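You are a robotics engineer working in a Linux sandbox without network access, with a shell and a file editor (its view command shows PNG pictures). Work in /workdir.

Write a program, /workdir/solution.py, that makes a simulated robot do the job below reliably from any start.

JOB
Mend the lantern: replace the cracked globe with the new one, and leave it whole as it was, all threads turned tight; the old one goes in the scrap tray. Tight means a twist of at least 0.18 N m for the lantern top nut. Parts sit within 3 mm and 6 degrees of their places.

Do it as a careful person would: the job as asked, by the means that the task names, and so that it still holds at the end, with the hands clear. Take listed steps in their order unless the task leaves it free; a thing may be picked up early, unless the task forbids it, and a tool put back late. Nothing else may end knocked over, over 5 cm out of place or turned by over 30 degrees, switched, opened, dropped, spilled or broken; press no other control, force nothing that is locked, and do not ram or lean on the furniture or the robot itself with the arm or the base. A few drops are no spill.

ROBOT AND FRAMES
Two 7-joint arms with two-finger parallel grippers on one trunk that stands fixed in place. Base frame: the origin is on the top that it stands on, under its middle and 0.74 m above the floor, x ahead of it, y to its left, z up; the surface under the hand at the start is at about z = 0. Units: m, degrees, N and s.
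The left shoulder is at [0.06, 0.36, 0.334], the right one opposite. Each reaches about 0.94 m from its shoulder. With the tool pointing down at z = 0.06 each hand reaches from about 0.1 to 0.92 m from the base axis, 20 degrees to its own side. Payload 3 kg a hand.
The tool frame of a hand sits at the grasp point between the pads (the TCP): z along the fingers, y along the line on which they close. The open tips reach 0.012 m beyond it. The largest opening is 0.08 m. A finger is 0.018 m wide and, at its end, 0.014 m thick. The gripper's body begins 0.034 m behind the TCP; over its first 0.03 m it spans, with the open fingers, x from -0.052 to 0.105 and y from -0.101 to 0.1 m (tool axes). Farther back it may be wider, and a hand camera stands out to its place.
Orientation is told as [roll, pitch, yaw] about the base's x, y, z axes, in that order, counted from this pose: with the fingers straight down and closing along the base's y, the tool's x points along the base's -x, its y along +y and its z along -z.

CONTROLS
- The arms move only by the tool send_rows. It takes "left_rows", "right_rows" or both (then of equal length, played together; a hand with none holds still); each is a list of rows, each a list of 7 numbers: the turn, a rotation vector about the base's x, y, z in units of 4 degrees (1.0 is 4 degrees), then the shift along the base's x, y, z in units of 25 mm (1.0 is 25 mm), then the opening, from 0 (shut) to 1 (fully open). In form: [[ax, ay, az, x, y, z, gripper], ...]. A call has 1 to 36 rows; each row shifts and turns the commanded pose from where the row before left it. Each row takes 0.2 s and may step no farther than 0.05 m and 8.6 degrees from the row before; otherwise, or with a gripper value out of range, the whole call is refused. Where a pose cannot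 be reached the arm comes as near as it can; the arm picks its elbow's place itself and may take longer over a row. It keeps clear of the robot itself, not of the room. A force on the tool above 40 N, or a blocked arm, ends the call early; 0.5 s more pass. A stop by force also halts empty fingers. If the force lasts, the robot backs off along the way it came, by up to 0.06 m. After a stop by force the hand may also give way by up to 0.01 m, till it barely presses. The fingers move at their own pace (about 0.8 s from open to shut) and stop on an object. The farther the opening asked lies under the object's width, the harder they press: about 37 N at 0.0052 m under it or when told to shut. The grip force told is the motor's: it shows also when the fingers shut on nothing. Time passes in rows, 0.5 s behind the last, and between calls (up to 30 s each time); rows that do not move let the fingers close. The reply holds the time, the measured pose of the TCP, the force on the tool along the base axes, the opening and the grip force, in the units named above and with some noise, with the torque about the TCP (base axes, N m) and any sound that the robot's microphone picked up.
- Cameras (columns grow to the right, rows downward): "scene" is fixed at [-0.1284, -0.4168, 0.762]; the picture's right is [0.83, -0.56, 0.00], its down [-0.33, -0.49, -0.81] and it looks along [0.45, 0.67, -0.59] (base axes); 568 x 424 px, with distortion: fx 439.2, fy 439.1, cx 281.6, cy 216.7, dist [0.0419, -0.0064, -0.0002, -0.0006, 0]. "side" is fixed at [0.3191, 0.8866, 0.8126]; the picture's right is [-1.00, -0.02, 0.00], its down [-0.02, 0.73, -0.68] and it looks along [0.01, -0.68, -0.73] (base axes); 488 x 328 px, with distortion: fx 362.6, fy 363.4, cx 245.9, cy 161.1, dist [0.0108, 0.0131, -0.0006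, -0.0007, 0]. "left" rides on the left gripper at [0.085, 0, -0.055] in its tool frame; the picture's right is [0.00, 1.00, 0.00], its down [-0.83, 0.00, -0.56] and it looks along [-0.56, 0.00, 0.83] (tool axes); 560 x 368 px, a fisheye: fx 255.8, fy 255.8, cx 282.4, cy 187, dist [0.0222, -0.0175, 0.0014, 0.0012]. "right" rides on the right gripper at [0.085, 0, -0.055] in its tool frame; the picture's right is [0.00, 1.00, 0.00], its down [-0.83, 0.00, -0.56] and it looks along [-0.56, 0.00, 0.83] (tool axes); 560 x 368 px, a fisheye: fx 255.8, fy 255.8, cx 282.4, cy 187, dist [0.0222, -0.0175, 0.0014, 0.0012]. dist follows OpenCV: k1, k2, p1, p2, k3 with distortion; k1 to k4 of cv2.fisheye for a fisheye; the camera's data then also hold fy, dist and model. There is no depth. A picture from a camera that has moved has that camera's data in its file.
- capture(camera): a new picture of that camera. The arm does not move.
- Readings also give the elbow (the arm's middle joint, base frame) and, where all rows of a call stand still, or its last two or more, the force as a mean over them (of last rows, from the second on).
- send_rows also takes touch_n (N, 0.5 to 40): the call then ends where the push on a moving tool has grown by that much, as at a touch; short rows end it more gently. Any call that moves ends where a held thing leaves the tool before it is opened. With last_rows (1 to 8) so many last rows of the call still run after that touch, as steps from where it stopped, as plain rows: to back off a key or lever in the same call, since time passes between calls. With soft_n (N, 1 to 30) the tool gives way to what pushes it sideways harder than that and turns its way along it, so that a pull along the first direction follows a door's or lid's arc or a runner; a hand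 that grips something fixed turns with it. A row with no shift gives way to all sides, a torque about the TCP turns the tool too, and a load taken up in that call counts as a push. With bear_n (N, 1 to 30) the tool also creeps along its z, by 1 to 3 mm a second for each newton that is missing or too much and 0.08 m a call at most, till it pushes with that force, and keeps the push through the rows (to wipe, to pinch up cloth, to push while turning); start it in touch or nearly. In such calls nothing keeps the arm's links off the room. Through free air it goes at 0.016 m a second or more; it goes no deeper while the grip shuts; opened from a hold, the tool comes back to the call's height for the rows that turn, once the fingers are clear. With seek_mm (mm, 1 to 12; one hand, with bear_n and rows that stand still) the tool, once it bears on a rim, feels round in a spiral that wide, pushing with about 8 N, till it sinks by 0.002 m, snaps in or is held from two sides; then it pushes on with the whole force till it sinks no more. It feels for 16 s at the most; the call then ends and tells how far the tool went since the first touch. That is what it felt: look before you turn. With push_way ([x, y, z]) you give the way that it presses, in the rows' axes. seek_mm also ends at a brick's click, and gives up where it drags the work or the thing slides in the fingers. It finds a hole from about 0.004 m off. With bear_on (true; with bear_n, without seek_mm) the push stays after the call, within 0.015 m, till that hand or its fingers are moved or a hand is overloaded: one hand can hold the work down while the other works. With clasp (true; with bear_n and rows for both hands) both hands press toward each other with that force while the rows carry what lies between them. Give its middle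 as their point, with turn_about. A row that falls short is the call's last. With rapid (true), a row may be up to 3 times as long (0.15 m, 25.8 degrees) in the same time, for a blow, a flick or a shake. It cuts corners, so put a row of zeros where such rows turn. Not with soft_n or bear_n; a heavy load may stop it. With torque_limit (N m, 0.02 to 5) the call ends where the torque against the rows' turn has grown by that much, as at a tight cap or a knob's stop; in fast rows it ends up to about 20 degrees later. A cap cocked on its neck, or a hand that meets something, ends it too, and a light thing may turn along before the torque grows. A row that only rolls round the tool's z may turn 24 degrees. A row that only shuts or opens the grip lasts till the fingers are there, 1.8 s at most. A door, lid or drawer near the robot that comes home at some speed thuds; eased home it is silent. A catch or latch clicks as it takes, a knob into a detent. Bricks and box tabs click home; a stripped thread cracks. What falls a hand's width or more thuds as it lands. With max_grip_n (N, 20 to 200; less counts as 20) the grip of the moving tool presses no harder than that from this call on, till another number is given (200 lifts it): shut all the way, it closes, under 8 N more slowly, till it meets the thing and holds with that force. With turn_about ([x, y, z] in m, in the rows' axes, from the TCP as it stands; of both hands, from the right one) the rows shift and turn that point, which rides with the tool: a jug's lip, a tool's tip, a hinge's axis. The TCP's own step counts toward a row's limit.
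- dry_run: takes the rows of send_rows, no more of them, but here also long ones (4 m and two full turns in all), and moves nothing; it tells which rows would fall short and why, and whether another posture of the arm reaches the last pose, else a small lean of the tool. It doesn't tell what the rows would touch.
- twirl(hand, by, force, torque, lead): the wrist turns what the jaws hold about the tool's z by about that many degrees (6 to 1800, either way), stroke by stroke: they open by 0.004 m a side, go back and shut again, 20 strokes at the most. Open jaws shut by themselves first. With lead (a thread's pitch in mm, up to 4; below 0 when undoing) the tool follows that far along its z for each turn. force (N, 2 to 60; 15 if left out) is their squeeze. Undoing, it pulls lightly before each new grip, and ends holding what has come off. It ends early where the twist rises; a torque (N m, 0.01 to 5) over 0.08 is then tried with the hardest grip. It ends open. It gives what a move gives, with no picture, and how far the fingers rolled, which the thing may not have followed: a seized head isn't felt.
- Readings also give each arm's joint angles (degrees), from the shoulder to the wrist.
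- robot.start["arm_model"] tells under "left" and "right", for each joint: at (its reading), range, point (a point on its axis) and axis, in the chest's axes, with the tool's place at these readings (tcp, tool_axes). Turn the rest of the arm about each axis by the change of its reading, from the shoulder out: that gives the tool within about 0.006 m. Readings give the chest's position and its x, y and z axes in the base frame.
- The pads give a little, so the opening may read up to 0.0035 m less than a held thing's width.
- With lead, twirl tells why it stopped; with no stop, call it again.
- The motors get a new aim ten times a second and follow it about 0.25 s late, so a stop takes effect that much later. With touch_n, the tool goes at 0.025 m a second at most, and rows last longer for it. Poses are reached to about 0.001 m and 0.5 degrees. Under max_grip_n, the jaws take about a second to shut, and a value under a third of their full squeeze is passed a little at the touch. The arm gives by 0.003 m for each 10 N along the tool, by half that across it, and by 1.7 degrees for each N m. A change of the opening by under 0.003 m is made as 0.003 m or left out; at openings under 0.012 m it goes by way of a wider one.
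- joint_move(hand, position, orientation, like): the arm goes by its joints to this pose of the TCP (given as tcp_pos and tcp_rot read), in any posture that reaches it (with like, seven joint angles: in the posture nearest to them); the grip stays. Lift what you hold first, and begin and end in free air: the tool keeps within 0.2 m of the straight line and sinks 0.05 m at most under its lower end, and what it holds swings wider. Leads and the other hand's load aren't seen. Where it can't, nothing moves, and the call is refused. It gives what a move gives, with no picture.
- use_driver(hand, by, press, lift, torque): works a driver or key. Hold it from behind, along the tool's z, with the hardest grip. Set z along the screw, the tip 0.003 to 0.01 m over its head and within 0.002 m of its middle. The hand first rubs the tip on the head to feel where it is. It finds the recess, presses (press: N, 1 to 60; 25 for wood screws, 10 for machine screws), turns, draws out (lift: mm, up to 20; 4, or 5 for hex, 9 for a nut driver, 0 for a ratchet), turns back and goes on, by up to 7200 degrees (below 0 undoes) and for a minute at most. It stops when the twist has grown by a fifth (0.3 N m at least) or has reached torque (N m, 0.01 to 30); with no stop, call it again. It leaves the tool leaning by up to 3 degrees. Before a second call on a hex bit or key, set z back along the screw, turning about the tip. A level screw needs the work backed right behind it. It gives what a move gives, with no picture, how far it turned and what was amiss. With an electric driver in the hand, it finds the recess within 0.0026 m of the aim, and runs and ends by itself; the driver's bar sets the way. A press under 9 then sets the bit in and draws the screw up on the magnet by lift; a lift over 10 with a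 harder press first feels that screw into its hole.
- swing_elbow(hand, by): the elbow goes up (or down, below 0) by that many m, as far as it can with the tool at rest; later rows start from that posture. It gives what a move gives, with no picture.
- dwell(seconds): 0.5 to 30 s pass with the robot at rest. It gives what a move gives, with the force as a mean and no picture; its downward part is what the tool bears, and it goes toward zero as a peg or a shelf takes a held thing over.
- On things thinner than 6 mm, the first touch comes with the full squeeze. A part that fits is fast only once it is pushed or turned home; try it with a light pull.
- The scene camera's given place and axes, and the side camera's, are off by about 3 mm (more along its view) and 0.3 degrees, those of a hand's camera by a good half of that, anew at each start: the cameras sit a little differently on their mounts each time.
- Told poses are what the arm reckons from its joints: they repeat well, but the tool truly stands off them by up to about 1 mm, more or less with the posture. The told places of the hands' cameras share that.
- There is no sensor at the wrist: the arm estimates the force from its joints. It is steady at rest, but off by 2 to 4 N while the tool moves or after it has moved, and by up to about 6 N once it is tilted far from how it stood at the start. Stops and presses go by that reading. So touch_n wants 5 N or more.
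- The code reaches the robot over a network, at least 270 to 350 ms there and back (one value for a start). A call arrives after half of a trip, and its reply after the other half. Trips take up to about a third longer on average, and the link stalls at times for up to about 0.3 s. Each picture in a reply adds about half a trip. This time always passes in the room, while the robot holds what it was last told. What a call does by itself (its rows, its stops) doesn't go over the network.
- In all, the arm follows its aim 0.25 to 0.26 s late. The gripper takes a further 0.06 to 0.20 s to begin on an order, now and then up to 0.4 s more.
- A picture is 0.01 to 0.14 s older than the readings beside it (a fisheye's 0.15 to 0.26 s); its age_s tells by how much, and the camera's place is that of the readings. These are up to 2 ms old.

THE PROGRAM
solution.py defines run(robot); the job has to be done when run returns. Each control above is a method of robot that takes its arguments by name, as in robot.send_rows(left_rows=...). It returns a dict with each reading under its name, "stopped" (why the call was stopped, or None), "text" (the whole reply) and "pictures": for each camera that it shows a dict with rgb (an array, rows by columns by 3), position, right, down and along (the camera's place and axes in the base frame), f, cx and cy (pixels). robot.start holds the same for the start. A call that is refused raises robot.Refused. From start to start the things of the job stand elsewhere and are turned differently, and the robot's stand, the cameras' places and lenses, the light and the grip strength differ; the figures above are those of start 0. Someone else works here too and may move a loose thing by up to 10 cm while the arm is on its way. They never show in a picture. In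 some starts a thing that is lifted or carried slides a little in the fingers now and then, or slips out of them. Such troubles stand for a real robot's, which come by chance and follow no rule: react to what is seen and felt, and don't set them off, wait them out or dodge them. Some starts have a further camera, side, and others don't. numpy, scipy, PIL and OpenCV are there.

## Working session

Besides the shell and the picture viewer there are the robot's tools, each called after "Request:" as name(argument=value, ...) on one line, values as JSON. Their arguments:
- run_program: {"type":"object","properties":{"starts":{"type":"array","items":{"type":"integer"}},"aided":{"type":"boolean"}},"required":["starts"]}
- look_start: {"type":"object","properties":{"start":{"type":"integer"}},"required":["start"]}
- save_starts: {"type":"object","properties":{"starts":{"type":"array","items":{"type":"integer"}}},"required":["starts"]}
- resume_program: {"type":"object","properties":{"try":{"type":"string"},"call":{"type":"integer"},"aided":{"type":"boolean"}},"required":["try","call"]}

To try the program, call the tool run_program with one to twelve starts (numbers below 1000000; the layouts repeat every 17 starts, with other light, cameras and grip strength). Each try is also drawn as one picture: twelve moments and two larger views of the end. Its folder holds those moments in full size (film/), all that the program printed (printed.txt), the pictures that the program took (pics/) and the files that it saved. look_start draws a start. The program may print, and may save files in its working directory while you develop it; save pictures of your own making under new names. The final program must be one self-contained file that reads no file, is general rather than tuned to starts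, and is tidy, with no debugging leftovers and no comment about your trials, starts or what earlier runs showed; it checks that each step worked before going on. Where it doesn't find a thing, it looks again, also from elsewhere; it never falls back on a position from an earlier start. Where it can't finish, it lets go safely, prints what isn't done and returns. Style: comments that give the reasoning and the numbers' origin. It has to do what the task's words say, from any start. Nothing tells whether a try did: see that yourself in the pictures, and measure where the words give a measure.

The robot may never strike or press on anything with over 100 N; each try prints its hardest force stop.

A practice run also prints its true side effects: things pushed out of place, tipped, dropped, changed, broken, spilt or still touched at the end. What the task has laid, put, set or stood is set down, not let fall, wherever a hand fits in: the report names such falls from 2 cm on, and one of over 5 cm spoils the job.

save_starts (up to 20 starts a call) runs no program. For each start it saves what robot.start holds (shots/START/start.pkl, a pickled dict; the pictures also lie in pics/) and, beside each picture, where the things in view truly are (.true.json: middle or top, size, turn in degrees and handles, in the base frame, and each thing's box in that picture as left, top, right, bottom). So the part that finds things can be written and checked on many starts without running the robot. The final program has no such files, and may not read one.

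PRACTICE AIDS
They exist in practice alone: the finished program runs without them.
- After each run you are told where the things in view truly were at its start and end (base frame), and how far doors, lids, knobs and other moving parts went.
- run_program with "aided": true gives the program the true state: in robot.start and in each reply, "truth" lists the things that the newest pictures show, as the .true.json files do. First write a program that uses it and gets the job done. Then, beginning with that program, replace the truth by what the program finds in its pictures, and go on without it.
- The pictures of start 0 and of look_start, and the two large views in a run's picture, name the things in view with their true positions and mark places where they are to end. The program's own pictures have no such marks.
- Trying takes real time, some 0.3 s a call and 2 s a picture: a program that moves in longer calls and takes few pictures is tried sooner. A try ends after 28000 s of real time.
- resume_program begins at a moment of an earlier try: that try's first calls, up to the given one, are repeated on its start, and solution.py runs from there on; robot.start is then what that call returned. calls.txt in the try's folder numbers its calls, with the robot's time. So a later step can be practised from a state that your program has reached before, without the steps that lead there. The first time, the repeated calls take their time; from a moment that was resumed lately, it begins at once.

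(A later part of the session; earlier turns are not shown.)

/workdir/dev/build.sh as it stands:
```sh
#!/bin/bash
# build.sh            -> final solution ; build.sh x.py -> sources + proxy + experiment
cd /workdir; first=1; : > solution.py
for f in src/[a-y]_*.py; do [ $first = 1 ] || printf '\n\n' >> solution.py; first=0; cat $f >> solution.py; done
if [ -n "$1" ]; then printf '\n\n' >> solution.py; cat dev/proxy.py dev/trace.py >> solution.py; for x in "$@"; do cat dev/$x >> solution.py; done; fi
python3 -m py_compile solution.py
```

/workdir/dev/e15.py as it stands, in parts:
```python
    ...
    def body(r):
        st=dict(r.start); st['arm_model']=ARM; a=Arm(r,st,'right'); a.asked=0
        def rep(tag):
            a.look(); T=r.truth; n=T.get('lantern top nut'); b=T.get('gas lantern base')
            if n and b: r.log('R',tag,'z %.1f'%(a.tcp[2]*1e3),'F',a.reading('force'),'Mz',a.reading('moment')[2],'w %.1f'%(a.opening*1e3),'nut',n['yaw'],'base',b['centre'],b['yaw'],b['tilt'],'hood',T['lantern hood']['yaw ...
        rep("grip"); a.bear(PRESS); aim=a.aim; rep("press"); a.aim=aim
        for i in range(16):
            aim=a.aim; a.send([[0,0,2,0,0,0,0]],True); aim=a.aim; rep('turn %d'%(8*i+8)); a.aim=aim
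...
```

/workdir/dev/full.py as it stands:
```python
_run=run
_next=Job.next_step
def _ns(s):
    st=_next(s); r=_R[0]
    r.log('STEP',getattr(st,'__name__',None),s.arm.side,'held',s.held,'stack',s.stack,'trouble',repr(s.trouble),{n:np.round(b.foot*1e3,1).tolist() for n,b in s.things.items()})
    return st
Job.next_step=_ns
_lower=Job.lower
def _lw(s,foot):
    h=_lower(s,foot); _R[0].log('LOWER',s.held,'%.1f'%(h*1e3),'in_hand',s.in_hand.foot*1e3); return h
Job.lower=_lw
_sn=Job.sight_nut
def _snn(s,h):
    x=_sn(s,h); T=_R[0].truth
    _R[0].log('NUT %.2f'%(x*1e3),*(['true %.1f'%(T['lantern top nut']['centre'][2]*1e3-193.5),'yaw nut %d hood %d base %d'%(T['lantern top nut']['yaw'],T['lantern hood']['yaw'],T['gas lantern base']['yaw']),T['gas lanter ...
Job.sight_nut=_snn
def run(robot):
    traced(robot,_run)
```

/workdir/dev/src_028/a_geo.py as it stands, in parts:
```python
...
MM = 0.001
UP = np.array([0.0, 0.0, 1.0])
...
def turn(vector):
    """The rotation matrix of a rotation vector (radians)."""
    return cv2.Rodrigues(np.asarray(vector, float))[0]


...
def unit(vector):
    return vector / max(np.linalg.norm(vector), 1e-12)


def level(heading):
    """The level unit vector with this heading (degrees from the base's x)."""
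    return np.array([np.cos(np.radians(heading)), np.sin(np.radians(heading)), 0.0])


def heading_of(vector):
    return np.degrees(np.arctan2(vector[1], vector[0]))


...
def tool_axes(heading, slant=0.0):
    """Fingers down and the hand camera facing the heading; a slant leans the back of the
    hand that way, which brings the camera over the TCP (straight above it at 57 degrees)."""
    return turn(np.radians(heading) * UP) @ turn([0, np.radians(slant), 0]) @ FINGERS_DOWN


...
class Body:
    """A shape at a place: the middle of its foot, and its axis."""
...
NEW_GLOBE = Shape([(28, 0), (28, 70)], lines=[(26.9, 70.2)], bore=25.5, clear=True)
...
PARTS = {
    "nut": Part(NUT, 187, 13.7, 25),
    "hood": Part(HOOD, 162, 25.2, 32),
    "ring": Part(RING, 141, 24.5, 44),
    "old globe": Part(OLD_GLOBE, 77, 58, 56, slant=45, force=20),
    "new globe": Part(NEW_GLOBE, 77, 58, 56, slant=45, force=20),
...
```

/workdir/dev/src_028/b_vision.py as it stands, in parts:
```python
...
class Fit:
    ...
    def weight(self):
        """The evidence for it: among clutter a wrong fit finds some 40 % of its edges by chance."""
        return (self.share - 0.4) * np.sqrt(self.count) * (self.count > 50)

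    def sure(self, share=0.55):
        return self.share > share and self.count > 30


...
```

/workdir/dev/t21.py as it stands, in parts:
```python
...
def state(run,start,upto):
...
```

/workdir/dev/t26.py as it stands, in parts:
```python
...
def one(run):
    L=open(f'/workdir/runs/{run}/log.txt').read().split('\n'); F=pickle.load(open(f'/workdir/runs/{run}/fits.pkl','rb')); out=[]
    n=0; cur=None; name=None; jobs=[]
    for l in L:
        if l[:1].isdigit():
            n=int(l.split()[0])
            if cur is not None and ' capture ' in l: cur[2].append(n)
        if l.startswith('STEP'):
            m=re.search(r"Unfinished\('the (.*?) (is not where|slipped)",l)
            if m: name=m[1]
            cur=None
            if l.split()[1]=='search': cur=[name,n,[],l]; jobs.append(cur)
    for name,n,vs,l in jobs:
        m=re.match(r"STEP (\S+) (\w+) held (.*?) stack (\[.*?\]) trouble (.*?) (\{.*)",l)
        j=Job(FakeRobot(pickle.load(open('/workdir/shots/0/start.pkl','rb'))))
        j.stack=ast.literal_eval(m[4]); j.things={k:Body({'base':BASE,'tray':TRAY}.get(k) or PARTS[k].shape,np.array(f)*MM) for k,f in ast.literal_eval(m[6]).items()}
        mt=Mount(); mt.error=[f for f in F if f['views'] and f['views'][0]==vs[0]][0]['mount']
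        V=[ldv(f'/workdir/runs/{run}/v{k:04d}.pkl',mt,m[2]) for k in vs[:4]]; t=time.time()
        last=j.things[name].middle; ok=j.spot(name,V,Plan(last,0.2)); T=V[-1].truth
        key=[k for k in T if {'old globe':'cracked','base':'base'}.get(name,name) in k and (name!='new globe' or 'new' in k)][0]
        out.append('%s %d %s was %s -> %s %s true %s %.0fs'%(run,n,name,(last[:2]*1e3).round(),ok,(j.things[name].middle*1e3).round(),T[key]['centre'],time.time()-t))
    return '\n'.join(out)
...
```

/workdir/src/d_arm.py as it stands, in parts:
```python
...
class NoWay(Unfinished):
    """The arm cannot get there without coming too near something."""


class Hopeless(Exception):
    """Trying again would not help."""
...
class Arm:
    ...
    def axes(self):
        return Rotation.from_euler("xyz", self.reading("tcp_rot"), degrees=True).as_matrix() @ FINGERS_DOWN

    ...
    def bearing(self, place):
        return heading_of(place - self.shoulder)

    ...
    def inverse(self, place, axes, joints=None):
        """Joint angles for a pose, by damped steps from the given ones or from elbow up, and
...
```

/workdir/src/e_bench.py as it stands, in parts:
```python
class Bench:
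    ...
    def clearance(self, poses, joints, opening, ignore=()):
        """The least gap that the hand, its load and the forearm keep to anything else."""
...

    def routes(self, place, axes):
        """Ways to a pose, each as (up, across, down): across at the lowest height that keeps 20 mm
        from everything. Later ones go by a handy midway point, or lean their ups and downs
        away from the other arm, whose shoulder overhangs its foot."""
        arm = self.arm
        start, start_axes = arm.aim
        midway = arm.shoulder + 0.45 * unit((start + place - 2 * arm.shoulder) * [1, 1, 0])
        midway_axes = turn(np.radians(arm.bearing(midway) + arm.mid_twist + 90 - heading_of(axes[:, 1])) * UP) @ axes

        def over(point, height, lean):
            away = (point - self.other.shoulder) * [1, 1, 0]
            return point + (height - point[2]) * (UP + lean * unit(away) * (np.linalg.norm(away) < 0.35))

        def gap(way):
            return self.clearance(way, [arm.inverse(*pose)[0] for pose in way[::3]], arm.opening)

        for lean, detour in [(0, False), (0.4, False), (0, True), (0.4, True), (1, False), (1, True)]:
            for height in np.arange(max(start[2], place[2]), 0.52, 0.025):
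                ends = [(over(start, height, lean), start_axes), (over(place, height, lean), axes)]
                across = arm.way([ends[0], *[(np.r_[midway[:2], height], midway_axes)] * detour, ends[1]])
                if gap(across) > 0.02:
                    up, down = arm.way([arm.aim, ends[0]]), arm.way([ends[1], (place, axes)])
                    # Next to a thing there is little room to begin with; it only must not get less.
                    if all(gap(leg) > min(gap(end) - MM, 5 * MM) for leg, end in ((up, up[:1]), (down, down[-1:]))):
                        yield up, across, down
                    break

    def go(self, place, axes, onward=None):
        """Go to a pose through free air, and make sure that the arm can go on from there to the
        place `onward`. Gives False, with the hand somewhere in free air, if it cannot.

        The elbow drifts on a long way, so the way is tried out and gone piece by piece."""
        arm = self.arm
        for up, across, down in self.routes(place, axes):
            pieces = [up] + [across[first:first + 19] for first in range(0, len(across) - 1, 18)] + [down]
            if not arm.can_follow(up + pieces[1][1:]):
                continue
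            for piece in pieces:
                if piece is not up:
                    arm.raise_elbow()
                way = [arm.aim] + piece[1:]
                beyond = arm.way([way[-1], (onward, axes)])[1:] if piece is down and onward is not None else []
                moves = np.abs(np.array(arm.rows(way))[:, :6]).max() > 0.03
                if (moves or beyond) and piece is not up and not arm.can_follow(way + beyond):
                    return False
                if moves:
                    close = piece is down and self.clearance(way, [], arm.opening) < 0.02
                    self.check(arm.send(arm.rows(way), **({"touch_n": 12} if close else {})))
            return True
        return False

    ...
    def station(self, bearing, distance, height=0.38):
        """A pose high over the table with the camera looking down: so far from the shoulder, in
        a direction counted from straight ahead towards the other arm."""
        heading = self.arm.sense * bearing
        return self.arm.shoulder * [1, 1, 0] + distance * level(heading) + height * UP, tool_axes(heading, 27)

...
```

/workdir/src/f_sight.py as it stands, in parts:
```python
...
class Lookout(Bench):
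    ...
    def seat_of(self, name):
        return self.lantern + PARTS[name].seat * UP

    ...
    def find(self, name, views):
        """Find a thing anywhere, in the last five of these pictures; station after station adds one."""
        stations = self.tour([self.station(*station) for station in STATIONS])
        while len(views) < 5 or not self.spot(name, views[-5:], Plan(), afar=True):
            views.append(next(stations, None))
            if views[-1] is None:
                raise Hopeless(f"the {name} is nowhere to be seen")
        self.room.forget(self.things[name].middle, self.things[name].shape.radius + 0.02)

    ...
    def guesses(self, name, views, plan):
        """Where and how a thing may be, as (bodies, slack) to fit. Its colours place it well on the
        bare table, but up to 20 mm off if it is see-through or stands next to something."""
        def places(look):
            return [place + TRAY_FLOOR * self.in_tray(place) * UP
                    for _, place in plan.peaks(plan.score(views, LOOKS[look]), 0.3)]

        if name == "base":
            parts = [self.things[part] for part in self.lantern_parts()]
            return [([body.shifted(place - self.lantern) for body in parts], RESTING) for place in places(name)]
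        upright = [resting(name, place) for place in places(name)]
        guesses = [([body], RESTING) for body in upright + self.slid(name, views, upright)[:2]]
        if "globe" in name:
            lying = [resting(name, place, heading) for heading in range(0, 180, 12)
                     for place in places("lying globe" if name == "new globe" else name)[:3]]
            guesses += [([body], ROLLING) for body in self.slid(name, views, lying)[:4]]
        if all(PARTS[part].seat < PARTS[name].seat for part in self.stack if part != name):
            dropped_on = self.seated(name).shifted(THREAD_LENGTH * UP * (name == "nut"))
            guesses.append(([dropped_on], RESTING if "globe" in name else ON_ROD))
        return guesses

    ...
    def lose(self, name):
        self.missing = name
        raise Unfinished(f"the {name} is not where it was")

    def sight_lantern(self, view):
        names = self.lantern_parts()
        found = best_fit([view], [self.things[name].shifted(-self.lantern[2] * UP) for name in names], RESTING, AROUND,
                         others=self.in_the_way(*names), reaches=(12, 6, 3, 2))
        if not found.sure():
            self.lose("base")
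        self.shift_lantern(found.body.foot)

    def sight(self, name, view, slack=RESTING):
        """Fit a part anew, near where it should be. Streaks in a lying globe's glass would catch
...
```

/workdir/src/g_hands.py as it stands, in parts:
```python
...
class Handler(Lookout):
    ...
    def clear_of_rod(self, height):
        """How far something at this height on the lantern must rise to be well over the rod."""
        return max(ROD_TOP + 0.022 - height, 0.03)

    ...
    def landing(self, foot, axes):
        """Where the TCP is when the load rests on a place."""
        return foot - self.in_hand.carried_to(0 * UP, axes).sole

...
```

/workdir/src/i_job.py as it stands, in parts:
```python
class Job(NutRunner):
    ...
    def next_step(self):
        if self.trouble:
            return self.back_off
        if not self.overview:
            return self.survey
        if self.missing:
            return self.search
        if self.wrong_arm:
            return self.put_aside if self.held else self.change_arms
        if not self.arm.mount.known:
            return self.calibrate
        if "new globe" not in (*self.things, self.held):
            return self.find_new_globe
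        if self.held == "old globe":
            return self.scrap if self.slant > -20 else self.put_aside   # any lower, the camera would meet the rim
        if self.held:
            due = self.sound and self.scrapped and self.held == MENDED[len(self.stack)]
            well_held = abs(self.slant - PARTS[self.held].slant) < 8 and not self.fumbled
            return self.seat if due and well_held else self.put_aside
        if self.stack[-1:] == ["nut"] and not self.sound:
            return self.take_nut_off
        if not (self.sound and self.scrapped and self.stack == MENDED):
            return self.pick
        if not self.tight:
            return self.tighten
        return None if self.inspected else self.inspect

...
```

```bash
cd /workdir; cp -r src dev/src_031; python3 - <<'E'
import re
p='src/e_bench.py'; s=open(p).read()
a=s.index('    def routes(self, place, axes):'); b=s.index('    def go(self, place, axes, onward=None):')
s=s[:a]+'''    def gap_along(self, way):
        return self.clearance(way, [self.arm.inverse(*pose)[0] for pose in way[::3]], self.arm.opening)

    def climb(self, pose, height, lean):
        """A clear way from a pose up to a height, or None. It leans so much away from the other arm,
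        whose shoulder overhangs its foot. Where that would graze something or overstretch the
        arm, it leans to another side instead, by preference towards the arm's own shoulder."""
        arm, (place, axes) = self.arm, pose
        away = (place - self.other.shoulder) * [1, 1, 0]
        sides = [lean * unit(away) * (np.linalg.norm(away) < 0.35)]
        sides += [far * level(arm.bearing(place) + veer) for far in (0.4, 1) for veer in (180, 120, -120, 60, -60, 0)]
        # Where there is little room to begin with, in the joints or round the hand, it only must not get less.
        margin, gap = min(arm.inverse(*pose)[1] - 1, 10), min(self.gap_along([pose]) - MM, 5 * MM)
        for side in sides:
            way = arm.way([pose, (place + (height - place[2]) * (UP + side), axes)])
            if arm.inverse(*way[-1])[1] > margin and self.gap_along(way) > gap:
                return way
        return None

    def routes(self, place, axes):
        """Ways to a pose, each as (up, across, down): across at the lowest height that keeps 20 mm
        from everything. Later ones lean their ups and downs, or go by a handy midway point."""
        arm, start = self.arm, self.arm.aim[0]
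        midway = arm.shoulder + 0.45 * unit((start + place - 2 * arm.shoulder) * [1, 1, 0])
        midway_axes = turn(np.radians(arm.bearing(midway) + arm.mid_twist + 90 - heading_of(axes[:, 1])) * UP) @ axes
        for lean, detour in [(0, False), (0.4, False), (0, True), (0.4, True), (1, False), (1, True)]:
            for height in np.arange(max(start[2], place[2]), 0.52, 0.025):
                up, down = self.climb(arm.aim, height, lean), self.climb((place, axes), height, lean)
                if not (up and down):
                    break
                across = arm.way([up[-1], *[(np.r_[midway[:2], height], midway_axes)] * detour, down[-1]])
                if self.gap_along(across) > 0.02:
                    yield up, across, down[::-1]
                    break

'''+s[b:]
open(p,'w').write(s)

p='src/f_sight.py'; s=open(p).read()
s=s.replace('raise Hopeless(f"the {name} is nowhere to be seen")','raise NoWay(f"the {name} is nowhere to be seen")')
s=s.replace('''        if all(PARTS[part].seat < PARTS[name].seat for part in self.stack if part != name):
            dropped_on''','''        last = self.things.get(name)   # a slip is noticed up to 0.1 m farther along the hand's way
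        if last and np.linalg.norm((last.foot - self.lantern)[:2]) < 0.12 and all(
                PARTS[part].seat < PARTS[name].seat for part in self.stack if part != name):
            dropped_on''')
s=s.replace('''        if not found.sure():
            self.lose(name)
        self.things[name] = found.body
        return found.body
''','''        if not found.sure(0.4 if body.shape.clear else 0.55):   # a pale line is lost against anything pale
            self.lose(name)
        self.things[name] = found.body
        return found.body
''')
open(p,'w').write(s)

p='src/b_vision.py'; s=open(p).read()
s=s.replace('(self.count > 50)','(self.count > 30)')
open(p,'w').write(s)

p='src/i_job.py'; s=open(p).read()
s=s.replace('''        if self.missing:
            return self.search
        if self.wrong_arm:
            return self.put_aside if self.held else self.change_arms
        if not self.arm.mount.known:
            return self.calibrate
''','''        if self.wrong_arm:
            return self.put_aside if self.held else self.change_arms
        if not self.arm.mount.known and self.missing != "base":
            return self.calibrate
        if self.missing:
            return self.search
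''')
open(p,'w').write(s)
p='src/d_arm.py'; s=open(p).read()
s=s.replace('"""The arm cannot get there without coming too near something."""','"""This arm cannot get there, or cannot see it; the other one may."""')
open(p,'w').write(s)
E
python3 dev/lint.py; cat > dev/t42.py <<'E'
exec(open('/workdir/dev/t21.py').read().split("if __name__")[0])
import time
j=state('031_start94',94,512); arm=j.arm; print(arm.side,arm.aim[0],np.degrees(arm.limits).T)
for z in np.arange(0.11,0.4,0.02):
    q,m=arm.inverse(np.r_[arm.aim[0][:2],z],arm.aim[1]); print(round(z,2),np.degrees(q).round(),round(m))
t=time.time()
for up,ac,dn in j.routes(*j.station(30,0.51)): print(up[0][0],up[-1][0],dn[0][0],dn[-1][0])
print(time.time()-t)
j=state('031_start94',94,438); arm=j.arm
j.held='new globe'; j.things.pop('new globe',None)
j.in_hand=Body(NEW_GLOBE,np.array([-40.61,0.79,41.4])*MM,unit(np.array([1,0,-1.0])))
foot=j.seat_of('new globe'); rise=j.clear_of_rod(foot[2]); a=tool_axes(64,j.slant)
t=time.time()
for up,ac,dn in j.routes(j.landing(foot,a)+rise*UP,a): print(up[0][0],up[-1][0],dn[0][0],dn[-1][0])
print(time.time()-t)
E
python3 dev/t42.py
```

```text
left [ 0.41 -0.18  0.11] [[-164.  -99. -164.    6. -164.  -33. -209.]
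 [ 164.   99.  164.  174.  164.  179.  119.]]
0.11 [ 49.  67.   3.  45.  15. 109.  24.] 32
0.13 [ 49.  65.   3.  46.  16. 110.  25.] 34
0.15 [ 49.  64.   3.  45.  16. 112.  25.] 35
0.17 [ 49.  63.   3.  45.  16. 114.  26.] 36
0.19 [ 49.  62.   3.  43.  16. 116.  27.] 37
0.21 [ 49.  61.   4.  41.  17. 118.  27.] 35
0.23 [ 49.  61.   4.  39.  17. 121.  28.] 33
0.25 [ 49.  63.   4.  33.  17. 125.  30.] 27
0.27 [ 47.  65.  11.  27.  13. 129.  33.] -1
0.29 [ 46.  66.  15.  22.  10. 132.  35.] -1
0.31 [ 46.  67.  16.  18.  10. 135.  36.] -1
0.33 [ 45.  64.  20.  22.   7. 135.  38.] -1
0.35 [ 46.  65.  18.  16.  10. 138.  38.] -1
0.37 [ 46.  67.  20.  10.   8. 142.  40.] -1
0.39 [ 46.  68.  30.   6.   1. 144.  43.] -1
[ 0.41 -0.18  0.11] [ 0.36 -0.09  0.38] [0.5  0.11 0.38] [0.5  0.11 0.38]
[ 0.41 -0.18  0.11] [ 0.36 -0.09  0.38] [0.5  0.11 0.38] [0.5  0.11 0.38]
[ 0.41 -0.18  0.11] [ 0.36 -0.09  0.38] [0.5  0.11 0.38] [0.5  0.11 0.38]
[ 0.41 -0.18  0.11] [ 0.36 -0.09  0.38] [0.5  0.11 0.38] [0.5  0.11 0.38]
[ 0.41 -0.18  0.11] [ 0.36 -0.09  0.38] [0.5  0.11 0.38] [0.5  0.11 0.38]
[ 0.41 -0.18  0.11] [ 0.36 -0.09  0.38] [0.5  0.11 0.38] [0.5  0.11 0.38]
0.2111506462097168
[ 0.59 -0.2   0.06] [ 0.59 -0.2   0.28] [0.27 0.08 0.28] [0.27 0.08 0.28]
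[ 0.59 -0.2   0.06] [ 0.59 -0.2   0.28] [0.27 0.08 0.28] [0.27 0.08 0.28]
[ 0.59 -0.2   0.06] [ 0.59 -0.2   0.28] [0.27 0.08 0.28] [0.27 0.08 0.28]
[ 0.59 -0.2   0.06] [ 0.59 -0.2   0.28] [0.27 0.08 0.28] [0.27 0.08 0.28]
[ 0.59 -0.2   0.06] [ 0.59 -0.2   0.28] [0.27 0.08 0.28] [0.27 0.08 0.28]
[ 0.59 -0.2   0.06] [ 0.59 -0.2   0.28] [0.27 0.08 0.28] [0.27 0.08 0.28]
0.20764470100402832
```

```bash
cd /workdir; (time python3 dev/t26.py '031'; python3 dev/t26.py '030'; python3 dev/t26.py '029'; python3 dev/t26.py '028') 2>&1 | cut -c1-170 | tail -50
```

```text
                                                                        ~~^^^
IndexError: list index out of range
"""

The above exception was the direct cause of the following exception:

Traceback (most recent call last):
  File "/workdir/dev/t26.py", line 31, in <module>
    with Pool(2) as p: print(*[x for x in p.map(one,runs) if x],sep='\n')
                                          ~~~~~^^^^^^^^^^
IndexError: list index out of range

real	0m3.475s
user	0m5.853s
sys	0m0.190s
030_start61 444 hood was [428.  43.] -> True [449.  94.  10.] true [0.45, 0.094, 0.013] 1s
030_start71 273 hood was [382. 156.] -> True [382. 157. 174.] true [0.382, 0.157, 0.175] 1s
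030_start72 391 old globe was [287. 116.] -> True [284. 115. 112.] true [0.283, 0.115, 0.112] 1s
030_start73 381 old globe was [ 407. -131.] -> True [ 444. -182.   34.] true [0.444, -0.183, 0.035] 2s
030_start79 471 nut was [ 548. -110.] -> True [ 582. -171.    5.] true [0.583, -0.171, 0.007] 0s
030_start82 452 ring was [ 474. -268.] -> True [ 566. -277.    9.] true [0.566, -0.277, 0.011] 1s
030_start97 591 nut was [367.  45.] -> True [367.  44.   5.] true [0.366, 0.043, 0.007] 0s
030_start97 617 nut was [367.  44.] -> True [399. 109.   5.] true [0.397, 0.108, 0.007] 0s
029_start52 396 hood was [ 519. -143.] -> True [ 434. -147.   10.] true [0.434, -0.145, 0.013] 1s
029_start56 414 ring was [528.  27.] -> True [449.  17.   9.] true [0.45, 0.016, 0.011] 1s
029_start59 495 ring was [368. -41.] -> True [292. -41.   9.] true [0.293, -0.042, 0.011] 1s
029_start61 400 new globe was [ 566. -118.] -> True [ 613. -142.   33.] true [0.614, -0.142, 0.035] 1s
029_start61 3044 base was [322. 161.] -> True [322. 178.  98.] true [0.323, 0.178, 0.099] 1s
029_start61 3123 base was [322. 178.] -> True [324. 199.  98.] true [0.325, 0.199, 0.099] 1s
029_start61 3234 base was [323. 198.] -> True [336. 208.  98.] true [0.337, 0.208, 0.099] 1s
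029_start68 757 old globe was [273. -61.] -> True [248. -43.  36.] true [0.248, -0.042, 0.039] 2s
029_start70 377 hood was [ 473. -274.] -> True [ 421. -297.   10.] true [0.422, -0.297, 0.013] 1s
029_start76 405 new globe was [415.  51.] -> True [503.  25.  34.] true [0.501, 0.026, 0.035] 1s
028_start46 412 new globe was [469. -13.] -> True [449. -42.  27.] true [0.448, -0.041, 0.028] 1s
028_start46 454 new globe was [436. -75.] -> True [449. -42.  27.] true [0.448, -0.041, 0.028] 1s
028_start46 510 new globe was [447. -42.] -> False [447. -42.  35.] true [0.435, -0.039, 0.028] 1s
028_start46 598 new globe was [424. -73.] -> True [435. -40.  27.] true [0.435, -0.039, 0.028] 1s
028_start52 379 ring was [294.  77.] -> True [486. 188.  10.] true [0.486, 0.19, 0.011] 0s
028_start52 403 ring was [278.  77.] -> True [486. 188.  10.] true [0.486, 0.19, 0.011] 0s
028_start52 437 ring was [283.  76.] -> True [486. 189.  10.] true [0.486, 0.19, 0.011] 0s
028_start52 461 ring was [278.  77.] -> True [486. 188.  10.] true [0.486, 0.19, 0.011] 0s
028_start58 342 new globe was [273. 202.] -> True [341. 209.  34.] true [0.339, 0.208, 0.035] 0s
028_start58 426 hood was [ 492. -263.] -> True [ 499. -246.   11.] true [0.498, -0.247, 0.013] 1s
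028_start60 478 hood was [ 485. -289.] -> True [ 532. -315.   11.] true [0.529, -0.316, 0.013] 0s
028_start62 406 ring was [436.  61.] -> True [438.  10.   9.] true [0.438, 0.011, 0.011] 0s
```

```bash
cd /workdir; sed -i 's/    for name,n,vs,l in jobs:/    for name,n,vs,l in [x for x in jobs if x[2]]:/' dev/t26.py; python3 dev/t26.py '031' 2>&1 | cut -c1-170 | tail -20; dev/build.sh full.py
```

```text
031_start72 303 nut was [286. 114.] -> True [285. 114. 200.] true [0.283, 0.114, 0.199] 0s
031_start72 361 hood was [285. 114.] -> True [285. 113. 175.] true [0.283, 0.113, 0.175] 1s
031_start87 407 old globe was [218. 125.] -> True [223. 140.  28.] true [0.216, 0.124, 0.112] 1s
031_start87 508 ring was [538. -76.] -> True [534. -68.   9.] true [0.532, -0.068, 0.011] 1s
031_start87 592 nut was [ 558. -175.] -> True [ 557. -174.    5.] true [0.555, -0.175, 0.007] 0s
031_start89 546 hood was [ 502. -126.] -> True [507. -73.  10.] true [0.505, -0.073, 0.013] 1s
031_start95 352 new globe was [247. 343.] -> True [247. 343.  35.] true [0.245, 0.342, 0.035] 1s
031_start96 399 new globe was [416. 285.] -> False [416. 285.  35.] true [-3.284, -15.279, -60.745] 0s
```

Request:
run_program(starts=[94,95,96,204,205,206,207,208,209,210,211,212], aided=true)

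```text
start 94: the program ran to its end; ended at 1399 s after 891 calls; force stops 0; side effects: none; picture: runs/032_start94/film.png
truly, at the start (base frame, m): gas lantern base middle [0.273, 0.08, 0.099], turned -138.0 degrees; new globe middle [0.383, 0.065, 0.035], turned -108.0 degrees; vent ring middle [0.273, 0.08, 0.152], turned -138.0 degrees; lantern hood middle [0.273, 0.08, 0.174], turned -138.0 degrees; lantern top nut middle [0.273, 0.08, 0.193], turned -138.0 degrees; cracked globe middle [0.273, 0.08, 0.112], turned -138.0 degrees; scrap tray top [0.255, -0.147, 0.004], turned 62.0 degrees; leaflet middle [0.62, 0.203, 0.133], turned -104.0 degrees
truly, at the end (base frame, m): gas lantern base middle [0.276, 0.08, 0.099], turned -139.0 degrees; new globe middle [0.276, 0.08, 0.112], turned 126.0 degrees; vent ring middle [0.276, 0.08, 0.151], turned -123.0 degrees; lantern hood middle [0.276, 0.08, 0.174], turned 70.0 degrees; lantern top nut middle [0.276, 0.08, 0.193], turned 154.0 degrees; cracked globe middle [0.256, -0.151, 0.039], turned -153.0 degrees; scrap tray top [0.255, -0.147, 0.004], turned 62.0 degrees; scrap tray middle [0.255, -0.147, 0.015], turned 62.0 degrees; leaflet middle [0.62, 0.203, 0.133], turned -104.0 degrees
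Trying again: the hood slipped out of the fingers.
The nut is tight: it stood a twist of 0.35 and then of 0.47 N m.
Done: the lantern is whole with the new globe, and the old globe is in the tray.

start 95: the program ran to its end; ended at 1264 s after 805 calls; force stops 0; side effects: none; picture: runs/032_start95/film.png
truly, at the start (base frame, m): gas lantern base middle [0.309, 0.141, 0.099], turned -71.0 degrees; new globe middle [0.245, 0.342, 0.035], turned -81.0 degrees; lantern hood middle [0.309, 0.141, 0.174], turned -71.0 degrees; lantern top nut middle [0.309, 0.141, 0.193], turned -71.0 degrees; cracked globe middle [0.309, 0.141, 0.112], turned -71.0 degrees; scrap tray top [0.27, -0.06, 0.004], turned -90.0 degrees; leaflet middle [0.611, 0.326, 0.133], turned -90.0 degrees
truly, at the end (base frame, m): gas lantern base middle [0.316, 0.162, 0.099], turned -71.0 degrees; new globe middle [0.316, 0.162, 0.112], turned 117.0 degrees; lantern hood middle [0.316, 0.163, 0.174], turned -23.0 degrees; lantern top nut middle [0.316, 0.162, 0.193], turned -62.0 degrees; cracked globe middle [0.272, -0.062, 0.039], turned -93.0 degrees; scrap tray top [0.27, -0.06, 0.004], turned -90.0 degrees; scrap tray middle [0.27, -0.06, 0.015], turned -90.0 degrees; leaflet middle [0.611, 0.326, 0.133], turned -90.0 degrees
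The nut is tight: it stood a twist of 0.30 and then of 0.50 N m.
Done: the lantern is whole with the new globe, and the old globe is in the tray.

start 96: the program ran to its end; ended at 1165 s after 741 calls; force stops 0; side effects: none; picture: runs/032_start96/film.png
truly, at the start (base frame, m): gas lantern base middle [0.376, 0.183, 0.099], turned -49.0 degrees; new globe middle [0.415, 0.283, 0.035], turned -75.0 degrees; lantern hood middle [0.376, 0.183, 0.174], turned -49.0 degrees; lantern top nut middle [0.376, 0.183, 0.193], turned -49.0 degrees; cracked globe middle [0.376, 0.183, 0.112], turned -49.0 degrees; scrap tray top [0.32, -0.06, 0.004], turned -90.0 degrees; leaflet middle [0.623, 0.268, 0.133], turned -85.0 degrees; potted parsley middle [0.679, -0.378, 0.121], turned -69.0 degrees; scrap tray middle [0.32, -0.06, 0.015], turned -90.0 degrees
truly, at the end (base frame, m): gas lantern base middle [0.385, 0.196, 0.099], turned -44.0 degrees; new globe middle [0.385, 0.195, 0.112], turned -22.0 degrees; lantern hood middle [0.385, 0.195, 0.174], turned -43.0 degrees; lantern top nut middle [0.385, 0.196, 0.193], turned -16.0 degrees; cracked globe middle [0.322, -0.063, 0.039], turned -120.0 degrees; scrap tray top [0.32, -0.06, 0.004], turned -90.0 degrees; leaflet middle [0.623, 0.268, 0.133], turned -85.0 degrees; scrap tray middle [0.32, -0.06, 0.015], turned -90.0 degrees
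The nut is tight: it stood a twist of 0.39 and then of 0.40 N m.
Done: the lantern is whole with the new globe, and the old globe is in the tray.

start 204: the program ran to its end; ended at 1162 s after 780 calls; force stops 0; side effects: none; picture: runs/032_start204/film.png
truly, at the start (base frame, m): gas lantern base middle [0.329, 0.187, 0.099], turned -11.0 degrees; new globe middle [0.209, 0.178, 0.035], turned -62.0 degrees; vent ring middle [0.329, 0.187, 0.152], turned -11.0 degrees; lantern hood middle [0.329, 0.187, 0.174], turned -11.0 degrees; lantern top nut middle [0.329, 0.187, 0.193], turned -11.0 degrees; cracked globe middle [0.329, 0.187, 0.112], turned -11.0 degrees; scrap tray top [0.27, -0.06, 0.004], turned -90.0 degrees; leaflet middle [0.567, 0.426, 0.133], turned -78.0 degrees
truly, at the end (base frame, m): gas lantern base middle [0.337, 0.21, 0.099], turned -15.0 degrees; new globe middle [0.336, 0.211, 0.112], turned 28.0 degrees; vent ring middle [0.337, 0.211, 0.151], turned -12.0 degrees; lantern hood middle [0.337, 0.211, 0.174], turned -16.0 degrees; lantern top nut middle [0.337, 0.21, 0.193], turned 6.0 degrees; cracked globe middle [0.269, -0.064, 0.039], turned -137.0 degrees; scrap tray top [0.27, -0.06, 0.004], turned -90.0 degrees; leaflet middle [0.567, 0.426, 0.133], turned -78.0 degrees; scrap tray middle [0.27, -0.06, 0.015], turned -90.0 degrees
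Trying again: the ring slipped out of the fingers.
The nut is tight: it stood a twist of 0.30 and then of 0.28 N m.
Done: the lantern is whole with the new globe, and the old globe is in the tray.

start 205: the program ran to its end; ended at 1216 s after 789 calls; force stops 0; side effects: none; picture: runs/032_start205/film.png
truly, at the start (base frame, m): gas lantern base middle [0.278, 0.079, 0.099], turned -42.0 degrees; new globe middle [0.123, 0.197, 0.035], turned -84.0 degrees; vent ring middle [0.278, 0.079, 0.152], turned -42.0 degrees; lantern hood middle [0.278, 0.079, 0.174], turned -42.0 degrees; lantern top nut middle [0.278, 0.079, 0.193], turned -42.0 degrees; cracked globe middle [0.278, 0.079, 0.112], turned -42.0 degrees; scrap tray top [0.27, -0.16, 0.004], turned -90.0 degrees; leaflet middle [0.607, 0.33, 0.133], turned -87.0 degrees
truly, at the end (base frame, m): gas lantern base middle [0.281, 0.081, 0.099], turned -43.0 degrees; new globe middle [0.281, 0.081, 0.112], turned -107.0 degrees; vent ring middle [0.281, 0.08, 0.151], turned -88.0 degrees; lantern hood middle [0.281, 0.08, 0.174], turned -44.0 degrees; lantern top nut middle [0.281, 0.081, 0.193], turned -29.0 degrees; cracked globe middle [0.271, -0.161, 0.039], turned -46.0 degrees; scrap tray top [0.27, -0.16, 0.004], turned -90.0 degrees; scrap tray middle [0.27, -0.16, 0.015], turned -90.0 degrees
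The nut is tight: it stood a twist of 0.29 and then of 0.28 N m.
Done: the lantern is whole with the new globe, and the old globe is in the tray.

start 206: the program ran to its end; ended at 1362 s after 867 calls; force stops 0; side effects: none; picture: runs/032_start206/film.png
truly, at the start (base frame, m): gas lantern base middle [0.207, 0.118, 0.099], turned -153.0 degrees; new globe middle [0.336, 0.104, 0.035], turned -125.0 degrees; lantern hood middle [0.207, 0.118, 0.174], turned -153.0 degrees; lantern top nut middle [0.207, 0.118, 0.193], turned -153.0 degrees; cracked globe middle [0.207, 0.118, 0.112], turned -153.0 degrees; scrap tray top [0.336, -0.091, 0.004], turned -63.0 degrees; leaflet middle [0.596, 0.244, 0.133], turned -94.0 degrees; scrap tray middle [0.336, -0.091, 0.015], turned -63.0 degrees
truly, at the end (base frame, m): gas lantern base middle [0.215, 0.12, 0.099], turned -155.0 degrees; new globe middle [0.215, 0.12, 0.112], turned -39.0 degrees; lantern hood middle [0.215, 0.12, 0.174], turned -148.0 degrees; lantern top nut middle [0.215, 0.12, 0.193], turned -120.0 degrees; cracked globe middle [0.337, -0.09, 0.039], turned 165.0 degrees; scrap tray top [0.336, -0.091, 0.004], turned -63.0 degrees; scrap tray middle [0.336, -0.091, 0.015], turned -63.0 degrees; leaflet middle [0.596, 0.244, 0.133], turned -94.0 degrees
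Trying again: the new globe is not where it was.
The nut is tight: it stood a twist of 0.22 and then of 0.43 N m.
Done: the lantern is whole with the new globe, and the old globe is in the tray.

start 207: the program ran to its end; ended at 1104 s after 694 calls; force stops 0; side effects: none; picture: runs/032_start207/film.png
truly, at the start (base frame, m): gas lantern base middle [0.378, 0.156, 0.099], turned -60.0 degrees; new globe middle [0.214, 0.275, 0.035], turned -71.0 degrees; lantern hood middle [0.378, 0.156, 0.174], turned -60.0 degrees; lantern top nut middle [0.378, 0.156, 0.193], turned -60.0 degrees; cracked globe middle [0.378, 0.156, 0.112], turned -60.0 degrees; scrap tray top [0.27, -0.06, 0.004], turned -90.0 degrees; leaflet middle [0.595, 0.45, 0.133], turned -95.0 degrees
truly, at the end (base frame, m): gas lantern base middle [0.377, 0.16, 0.099], turned -59.0 degrees; new globe middle [0.376, 0.161, 0.112], turned 30.0 degrees; lantern hood middle [0.377, 0.161, 0.174], turned -62.0 degrees; lantern top nut middle [0.377, 0.16, 0.193], turned -17.0 degrees; cracked globe middle [0.271, -0.063, 0.039], turned -91.0 degrees; scrap tray top [0.27, -0.06, 0.004], turned -90.0 degrees; scrap tray middle [0.27, -0.06, 0.015], turned -90.0 degrees; leaflet middle [0.595, 0.45, 0.133], turned -95.0 degrees
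The nut is tight: it stood a twist of 0.28 and then of 0.25 N m.
Done: the lantern is whole with the new globe, and the old globe is in the tray.

start 208: the program ran to its end; ended at 1303 s after 844 calls; force stops 0; side effects: none; picture: runs/032_start208/film.png
truly, at the start (base frame, m): gas lantern base middle [0.275, 0.11, 0.099], turned -62.0 degrees; new globe middle [0.218, 0.18, 0.035], turned -88.0 degrees; lantern hood middle [0.275, 0.11, 0.174], turned -62.0 degrees; lantern top nut middle [0.275, 0.11, 0.193], turned -62.0 degrees; cracked globe middle [0.275, 0.11, 0.112], turned -62.0 degrees; scrap tray top [0.27, -0.16, 0.004], turned -90.0 degrees; leaflet middle [0.562, 0.245, 0.133], turned -77.0 degrees
truly, at the end (base frame, m): gas lantern base middle [0.276, 0.134, 0.099], turned -62.0 degrees; new globe middle [0.276, 0.134, 0.112], turned -133.0 degrees; lantern hood middle [0.277, 0.134, 0.174], turned -64.0 degrees; lantern top nut middle [0.276, 0.134, 0.193], turned -50.0 degrees; cracked globe middle [0.27, -0.161, 0.039], turned -3.0 degrees; scrap tray top [0.27, -0.16, 0.004], turned -90.0 degrees; leaflet middle [0.562, 0.245, 0.133], turned -77.0 degrees; scrap tray middle [0.27, -0.16, 0.015], turned -90.0 degrees
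The nut is tight: it stood a twist of 0.23 and then of 0.33 N m.
Done: the lantern is whole with the new globe, and the old globe is in the tray.

start 209: the program ran to its end; ended at 1210 s after 839 calls; force stops 0; side effects: none; picture: runs/032_start209/film.png
truly, at the start (base frame, m): gas lantern base middle [0.548, 0.17, 0.099], turned 25.0 degrees; new globe middle [0.406, 0.009, 0.035], turned 64.0 degrees; lantern hood middle [0.548, 0.17, 0.174], turned 25.0 degrees; lantern top nut middle [0.548, 0.17, 0.193], turned 25.0 degrees; cracked globe middle [0.548, 0.17, 0.112], turned 25.0 degrees; scrap tray top [0.38, 0.31, 0.004], turned 90.0 degrees; scrap tray middle [0.38, 0.31, 0.015], turned 90.0 degrees; leaflet middle [0.179, -0.02, 0.133], turned 87.0 degrees
truly, at the end (base frame, m): gas lantern base middle [0.551, 0.177, 0.099], turned 24.0 degrees; new globe middle [0.551, 0.177, 0.112], turned 58.0 degrees; lantern hood middle [0.552, 0.177, 0.174], turned 135.0 degrees; lantern top nut middle [0.551, 0.177, 0.193], turned -7.0 degrees; cracked globe middle [0.383, 0.301, 0.039], turned 31.0 degrees; scrap tray top [0.38, 0.31, 0.004], turned 90.0 degrees; scrap tray middle [0.38, 0.31, 0.015], turned 90.0 degrees
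Trying again: the hood is not where it was.
The nut is tight: it stood a twist of 0.27 and then of 0.28 N m.
Done: the lantern is whole with the new globe, and the old globe is in the tray.

start 210: the program ran to its end; ended at 1160 s after 724 calls; force stops 0; side effects: none; picture: runs/032_start210/film.png
truly, at the start (base frame, m): gas lantern base middle [0.197, 0.097, 0.099], turned -111.0 degrees; new globe middle [0.283, 0.17, 0.035], turned -72.0 degrees; lantern hood middle [0.197, 0.097, 0.174], turned -111.0 degrees; lantern top nut middle [0.197, 0.097, 0.193], turned -111.0 degrees; cracked globe middle [0.197, 0.097, 0.112], turned -111.0 degrees; scrap tray top [0.32, -0.11, 0.004], turned -90.0 degrees; leaflet middle [0.61, 0.366, 0.133], turned -100.0 degrees
truly, at the end (base frame, m): gas lantern base middle [0.208, 0.106, 0.099], turned -106.0 degrees; new globe middle [0.207, 0.106, 0.112], turned -86.0 degrees; lantern hood middle [0.207, 0.106, 0.174], turned -60.0 degrees; lantern top nut middle [0.208, 0.106, 0.193], turned -69.0 degrees; cracked globe middle [0.321, -0.11, 0.039], turned -130.0 degrees; scrap tray top [0.32, -0.11, 0.004], turned -90.0 degrees; scrap tray middle [0.32, -0.11, 0.015], turned -90.0 degrees
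The nut is tight: it stood a twist of 0.28 and then of 0.56 N m.
Done: the lantern is whole with the new globe, and the old globe is in the tray.

start 211: the program ran to its end; ended at 1226 s after 765 calls; force stops 0; side effects: none; picture: runs/032_start211/film.png
truly, at the start (base frame, m): gas lantern base middle [0.3, 0.071, 0.099], turned -43.0 degrees; new globe middle [0.272, 0.202, 0.035], turned -60.0 degrees; vent ring middle [0.3, 0.071, 0.152], turned -43.0 degrees; lantern hood middle [0.3, 0.071, 0.174], turned -43.0 degrees; lantern top nut middle [0.3, 0.071, 0.193], turned -43.0 degrees; cracked globe middle [0.3, 0.071, 0.112], turned -43.0 degrees; scrap tray top [0.27, -0.16, 0.004], turned -90.0 degrees; leaflet middle [0.529, 0.247, 0.133], turned -89.0 degrees; potted parsley middle [0.63, -0.477, 0.121], turned -69.0 degrees
truly, at the end (base frame, m): gas lantern base middle [0.311, 0.08, 0.099], turned -42.0 degrees; new globe middle [0.311, 0.08, 0.112], turned -63.0 degrees; vent ring middle [0.311, 0.081, 0.151], turned 93.0 degrees; lantern hood middle [0.311, 0.08, 0.174], turned -42.0 degrees; lantern top nut middle [0.311, 0.08, 0.193], turned -139.0 degrees; cracked globe middle [0.27, -0.16, 0.039], turned -80.0 degrees; scrap tray top [0.27, -0.16, 0.004], turned -90.0 degrees; leaflet middle [0.529, 0.247, 0.133], turned -89.0 degrees; scrap tray middle [0.27, -0.16, 0.015], turned -90.0 degrees
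The nut is tight: it stood a twist of 0.32 and then of 0.44 N m.
Done: the lantern is whole with the new globe, and the old globe is in the tray.

start 212: the program ran to its end; ended at 1174 s after 755 calls; force stops 0; side effects: none; picture: runs/032_start212/film.png
truly, at the start (base frame, m): gas lantern base middle [0.269, 0.07, 0.099], turned -158.0 degrees; new globe middle [0.436, 0.154, 0.035], turned -110.0 degrees; lantern hood middle [0.269, 0.07, 0.174], turned -158.0 degrees; lantern top nut middle [0.269, 0.07, 0.193], turned -158.0 degrees; cracked globe middle [0.269, 0.07, 0.112], turned -158.0 degrees; scrap tray top [0.32, -0.21, 0.004], turned -90.0 degrees; leaflet middle [0.63, 0.301, 0.133], turned -101.0 degrees; potted parsley middle [0.68, -0.527, 0.121], turned -69.0 degrees
truly, at the end (base frame, m): gas lantern base middle [0.28, 0.087, 0.099], turned -135.0 degrees; new globe middle [0.28, 0.088, 0.112], turned -74.0 degrees; lantern hood middle [0.28, 0.088, 0.174], turned -138.0 degrees; lantern top nut middle [0.28, 0.087, 0.193], turned 136.0 degrees; cracked globe middle [0.316, -0.212, 0.039], turned 136.0 degrees; scrap tray top [0.32, -0.21, 0.004], turned -90.0 degrees; scrap tray middle [0.32, -0.21, 0.015], turned -90.0 degrees
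Trying again: the hood slipped out of the fingers.
The nut is tight: it stood a twist of 0.31 and then of 0.30 N m.
Done: the lantern is whole with the new globe, and the old globe is in the tray.
```

```bash
cd /workdir; cat > dev/t43.py <<'E'
exec(open('/workdir/dev/t26.py').read().split("if __name__")[0])
_f=fit
def fit(*a,**k):
    f=_f(*a,**k); print(f.body.middle*1e3,'lying' if f.body.lying else 'up','%.2f'%f.share,f.count,'%.1f'%f.weight); return f
print(one('031_start87'))
E
python3 dev/t43.py | head -14; for r in 032_start212; do grep -E '^NUT|^STEP (take_nut|tighten)' runs/$r/log.txt | cut -c1-80; done
```

```text
STEP take_nut_off right held None stack ['old globe', 'ring', 'hood', 'nut'] tro
NUT 0.30 true -0.5 yaw nut -158 hood -158 base -158 [0.269, 0.07]
NUT 0.11 true 0.5 yaw nut -88 hood -147 base -148 [0.276, 0.074]
NUT 0.74 true 0.5 yaw nut 172 hood -146 base -146 [0.277, 0.074]
NUT 1.50 true 1.5 yaw nut 80 hood -145 base -146 [0.278, 0.075]
NUT 1.94 true 2.5 yaw nut -12 hood -133 base -135 [0.278, 0.081]
NUT 2.93 true 3.5 yaw nut -106 hood -133 base -135 [0.278, 0.081]
NUT 3.80 true 3.5 yaw nut 166 hood -132 base -134 [0.279, 0.081]
NUT 4.56 true 4.5 yaw nut 73 hood -132 base -133 [0.28, 0.082]
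NUT 5.31 true 5.5 yaw nut -18 hood -131 base -133 [0.28, 0.082]
NUT 5.92 true 5.5 yaw nut -116 hood -130 base -132 [0.281, 0.083]
NUT 6.04 true 5.5 yaw nut 151 hood -130 base -132 [0.281, 0.083]
STEP tighten right held None stack ['new globe', 'ring', 'hood', 'nut'] trouble 
NUT 6.80 true 5.5 yaw nut 154 hood -135 base -132 [0.282, 0.084]
NUT 5.85 true 5.5 yaw nut -116 hood -135 base -132 [0.281, 0.084]
NUT 4.85 true 4.5 yaw nut -26 hood -135 base -132 [0.281, 0.084]
NUT 3.79 true 3.5 yaw nut 65 hood -135 base -132 [0.281, 0.084]
NUT 3.10 true 2.5 yaw nut 154 hood -135 base -132 [0.281, 0.085]
NUT 2.35 true 2.5 yaw nut -115 hood -135 base -132 [0.281, 0.085]
NUT 1.55 true 1.5 yaw nut -25 hood -136 base -133 [0.281, 0.086]
NUT 0.70 true 0.5 yaw nut 70 hood -136 base -133 [0.281, 0.087]
NUT 0.07 true -0.5 yaw nut 159 hood -137 base -133 [0.28, 0.088]
NUT 0.01 true -0.5 yaw nut 139 hood -138 base -134 [0.28, 0.088]
NUT 0.02 true -0.5 yaw nut 136 hood -138 base -135 [0.28, 0.087]Traceback (most recent call last):
  File "/workdir/dev/t43.py", line 1, in <module>
    exec(open('/workdir/dev/t26.py').read().split("if __name__")[0])
    ~~~~^^^^^^^^^^^^^^^^^^^^^^^^^^^^^^^^^^^^^^^^^^^^^^^^^^^^^^^^^^^^
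  File "<string>", line 1
    exec(open('/workdir/dev/t21.py').read().split("
                                                  ^
SyntaxError: unterminated string literal (detected at line 1)
```

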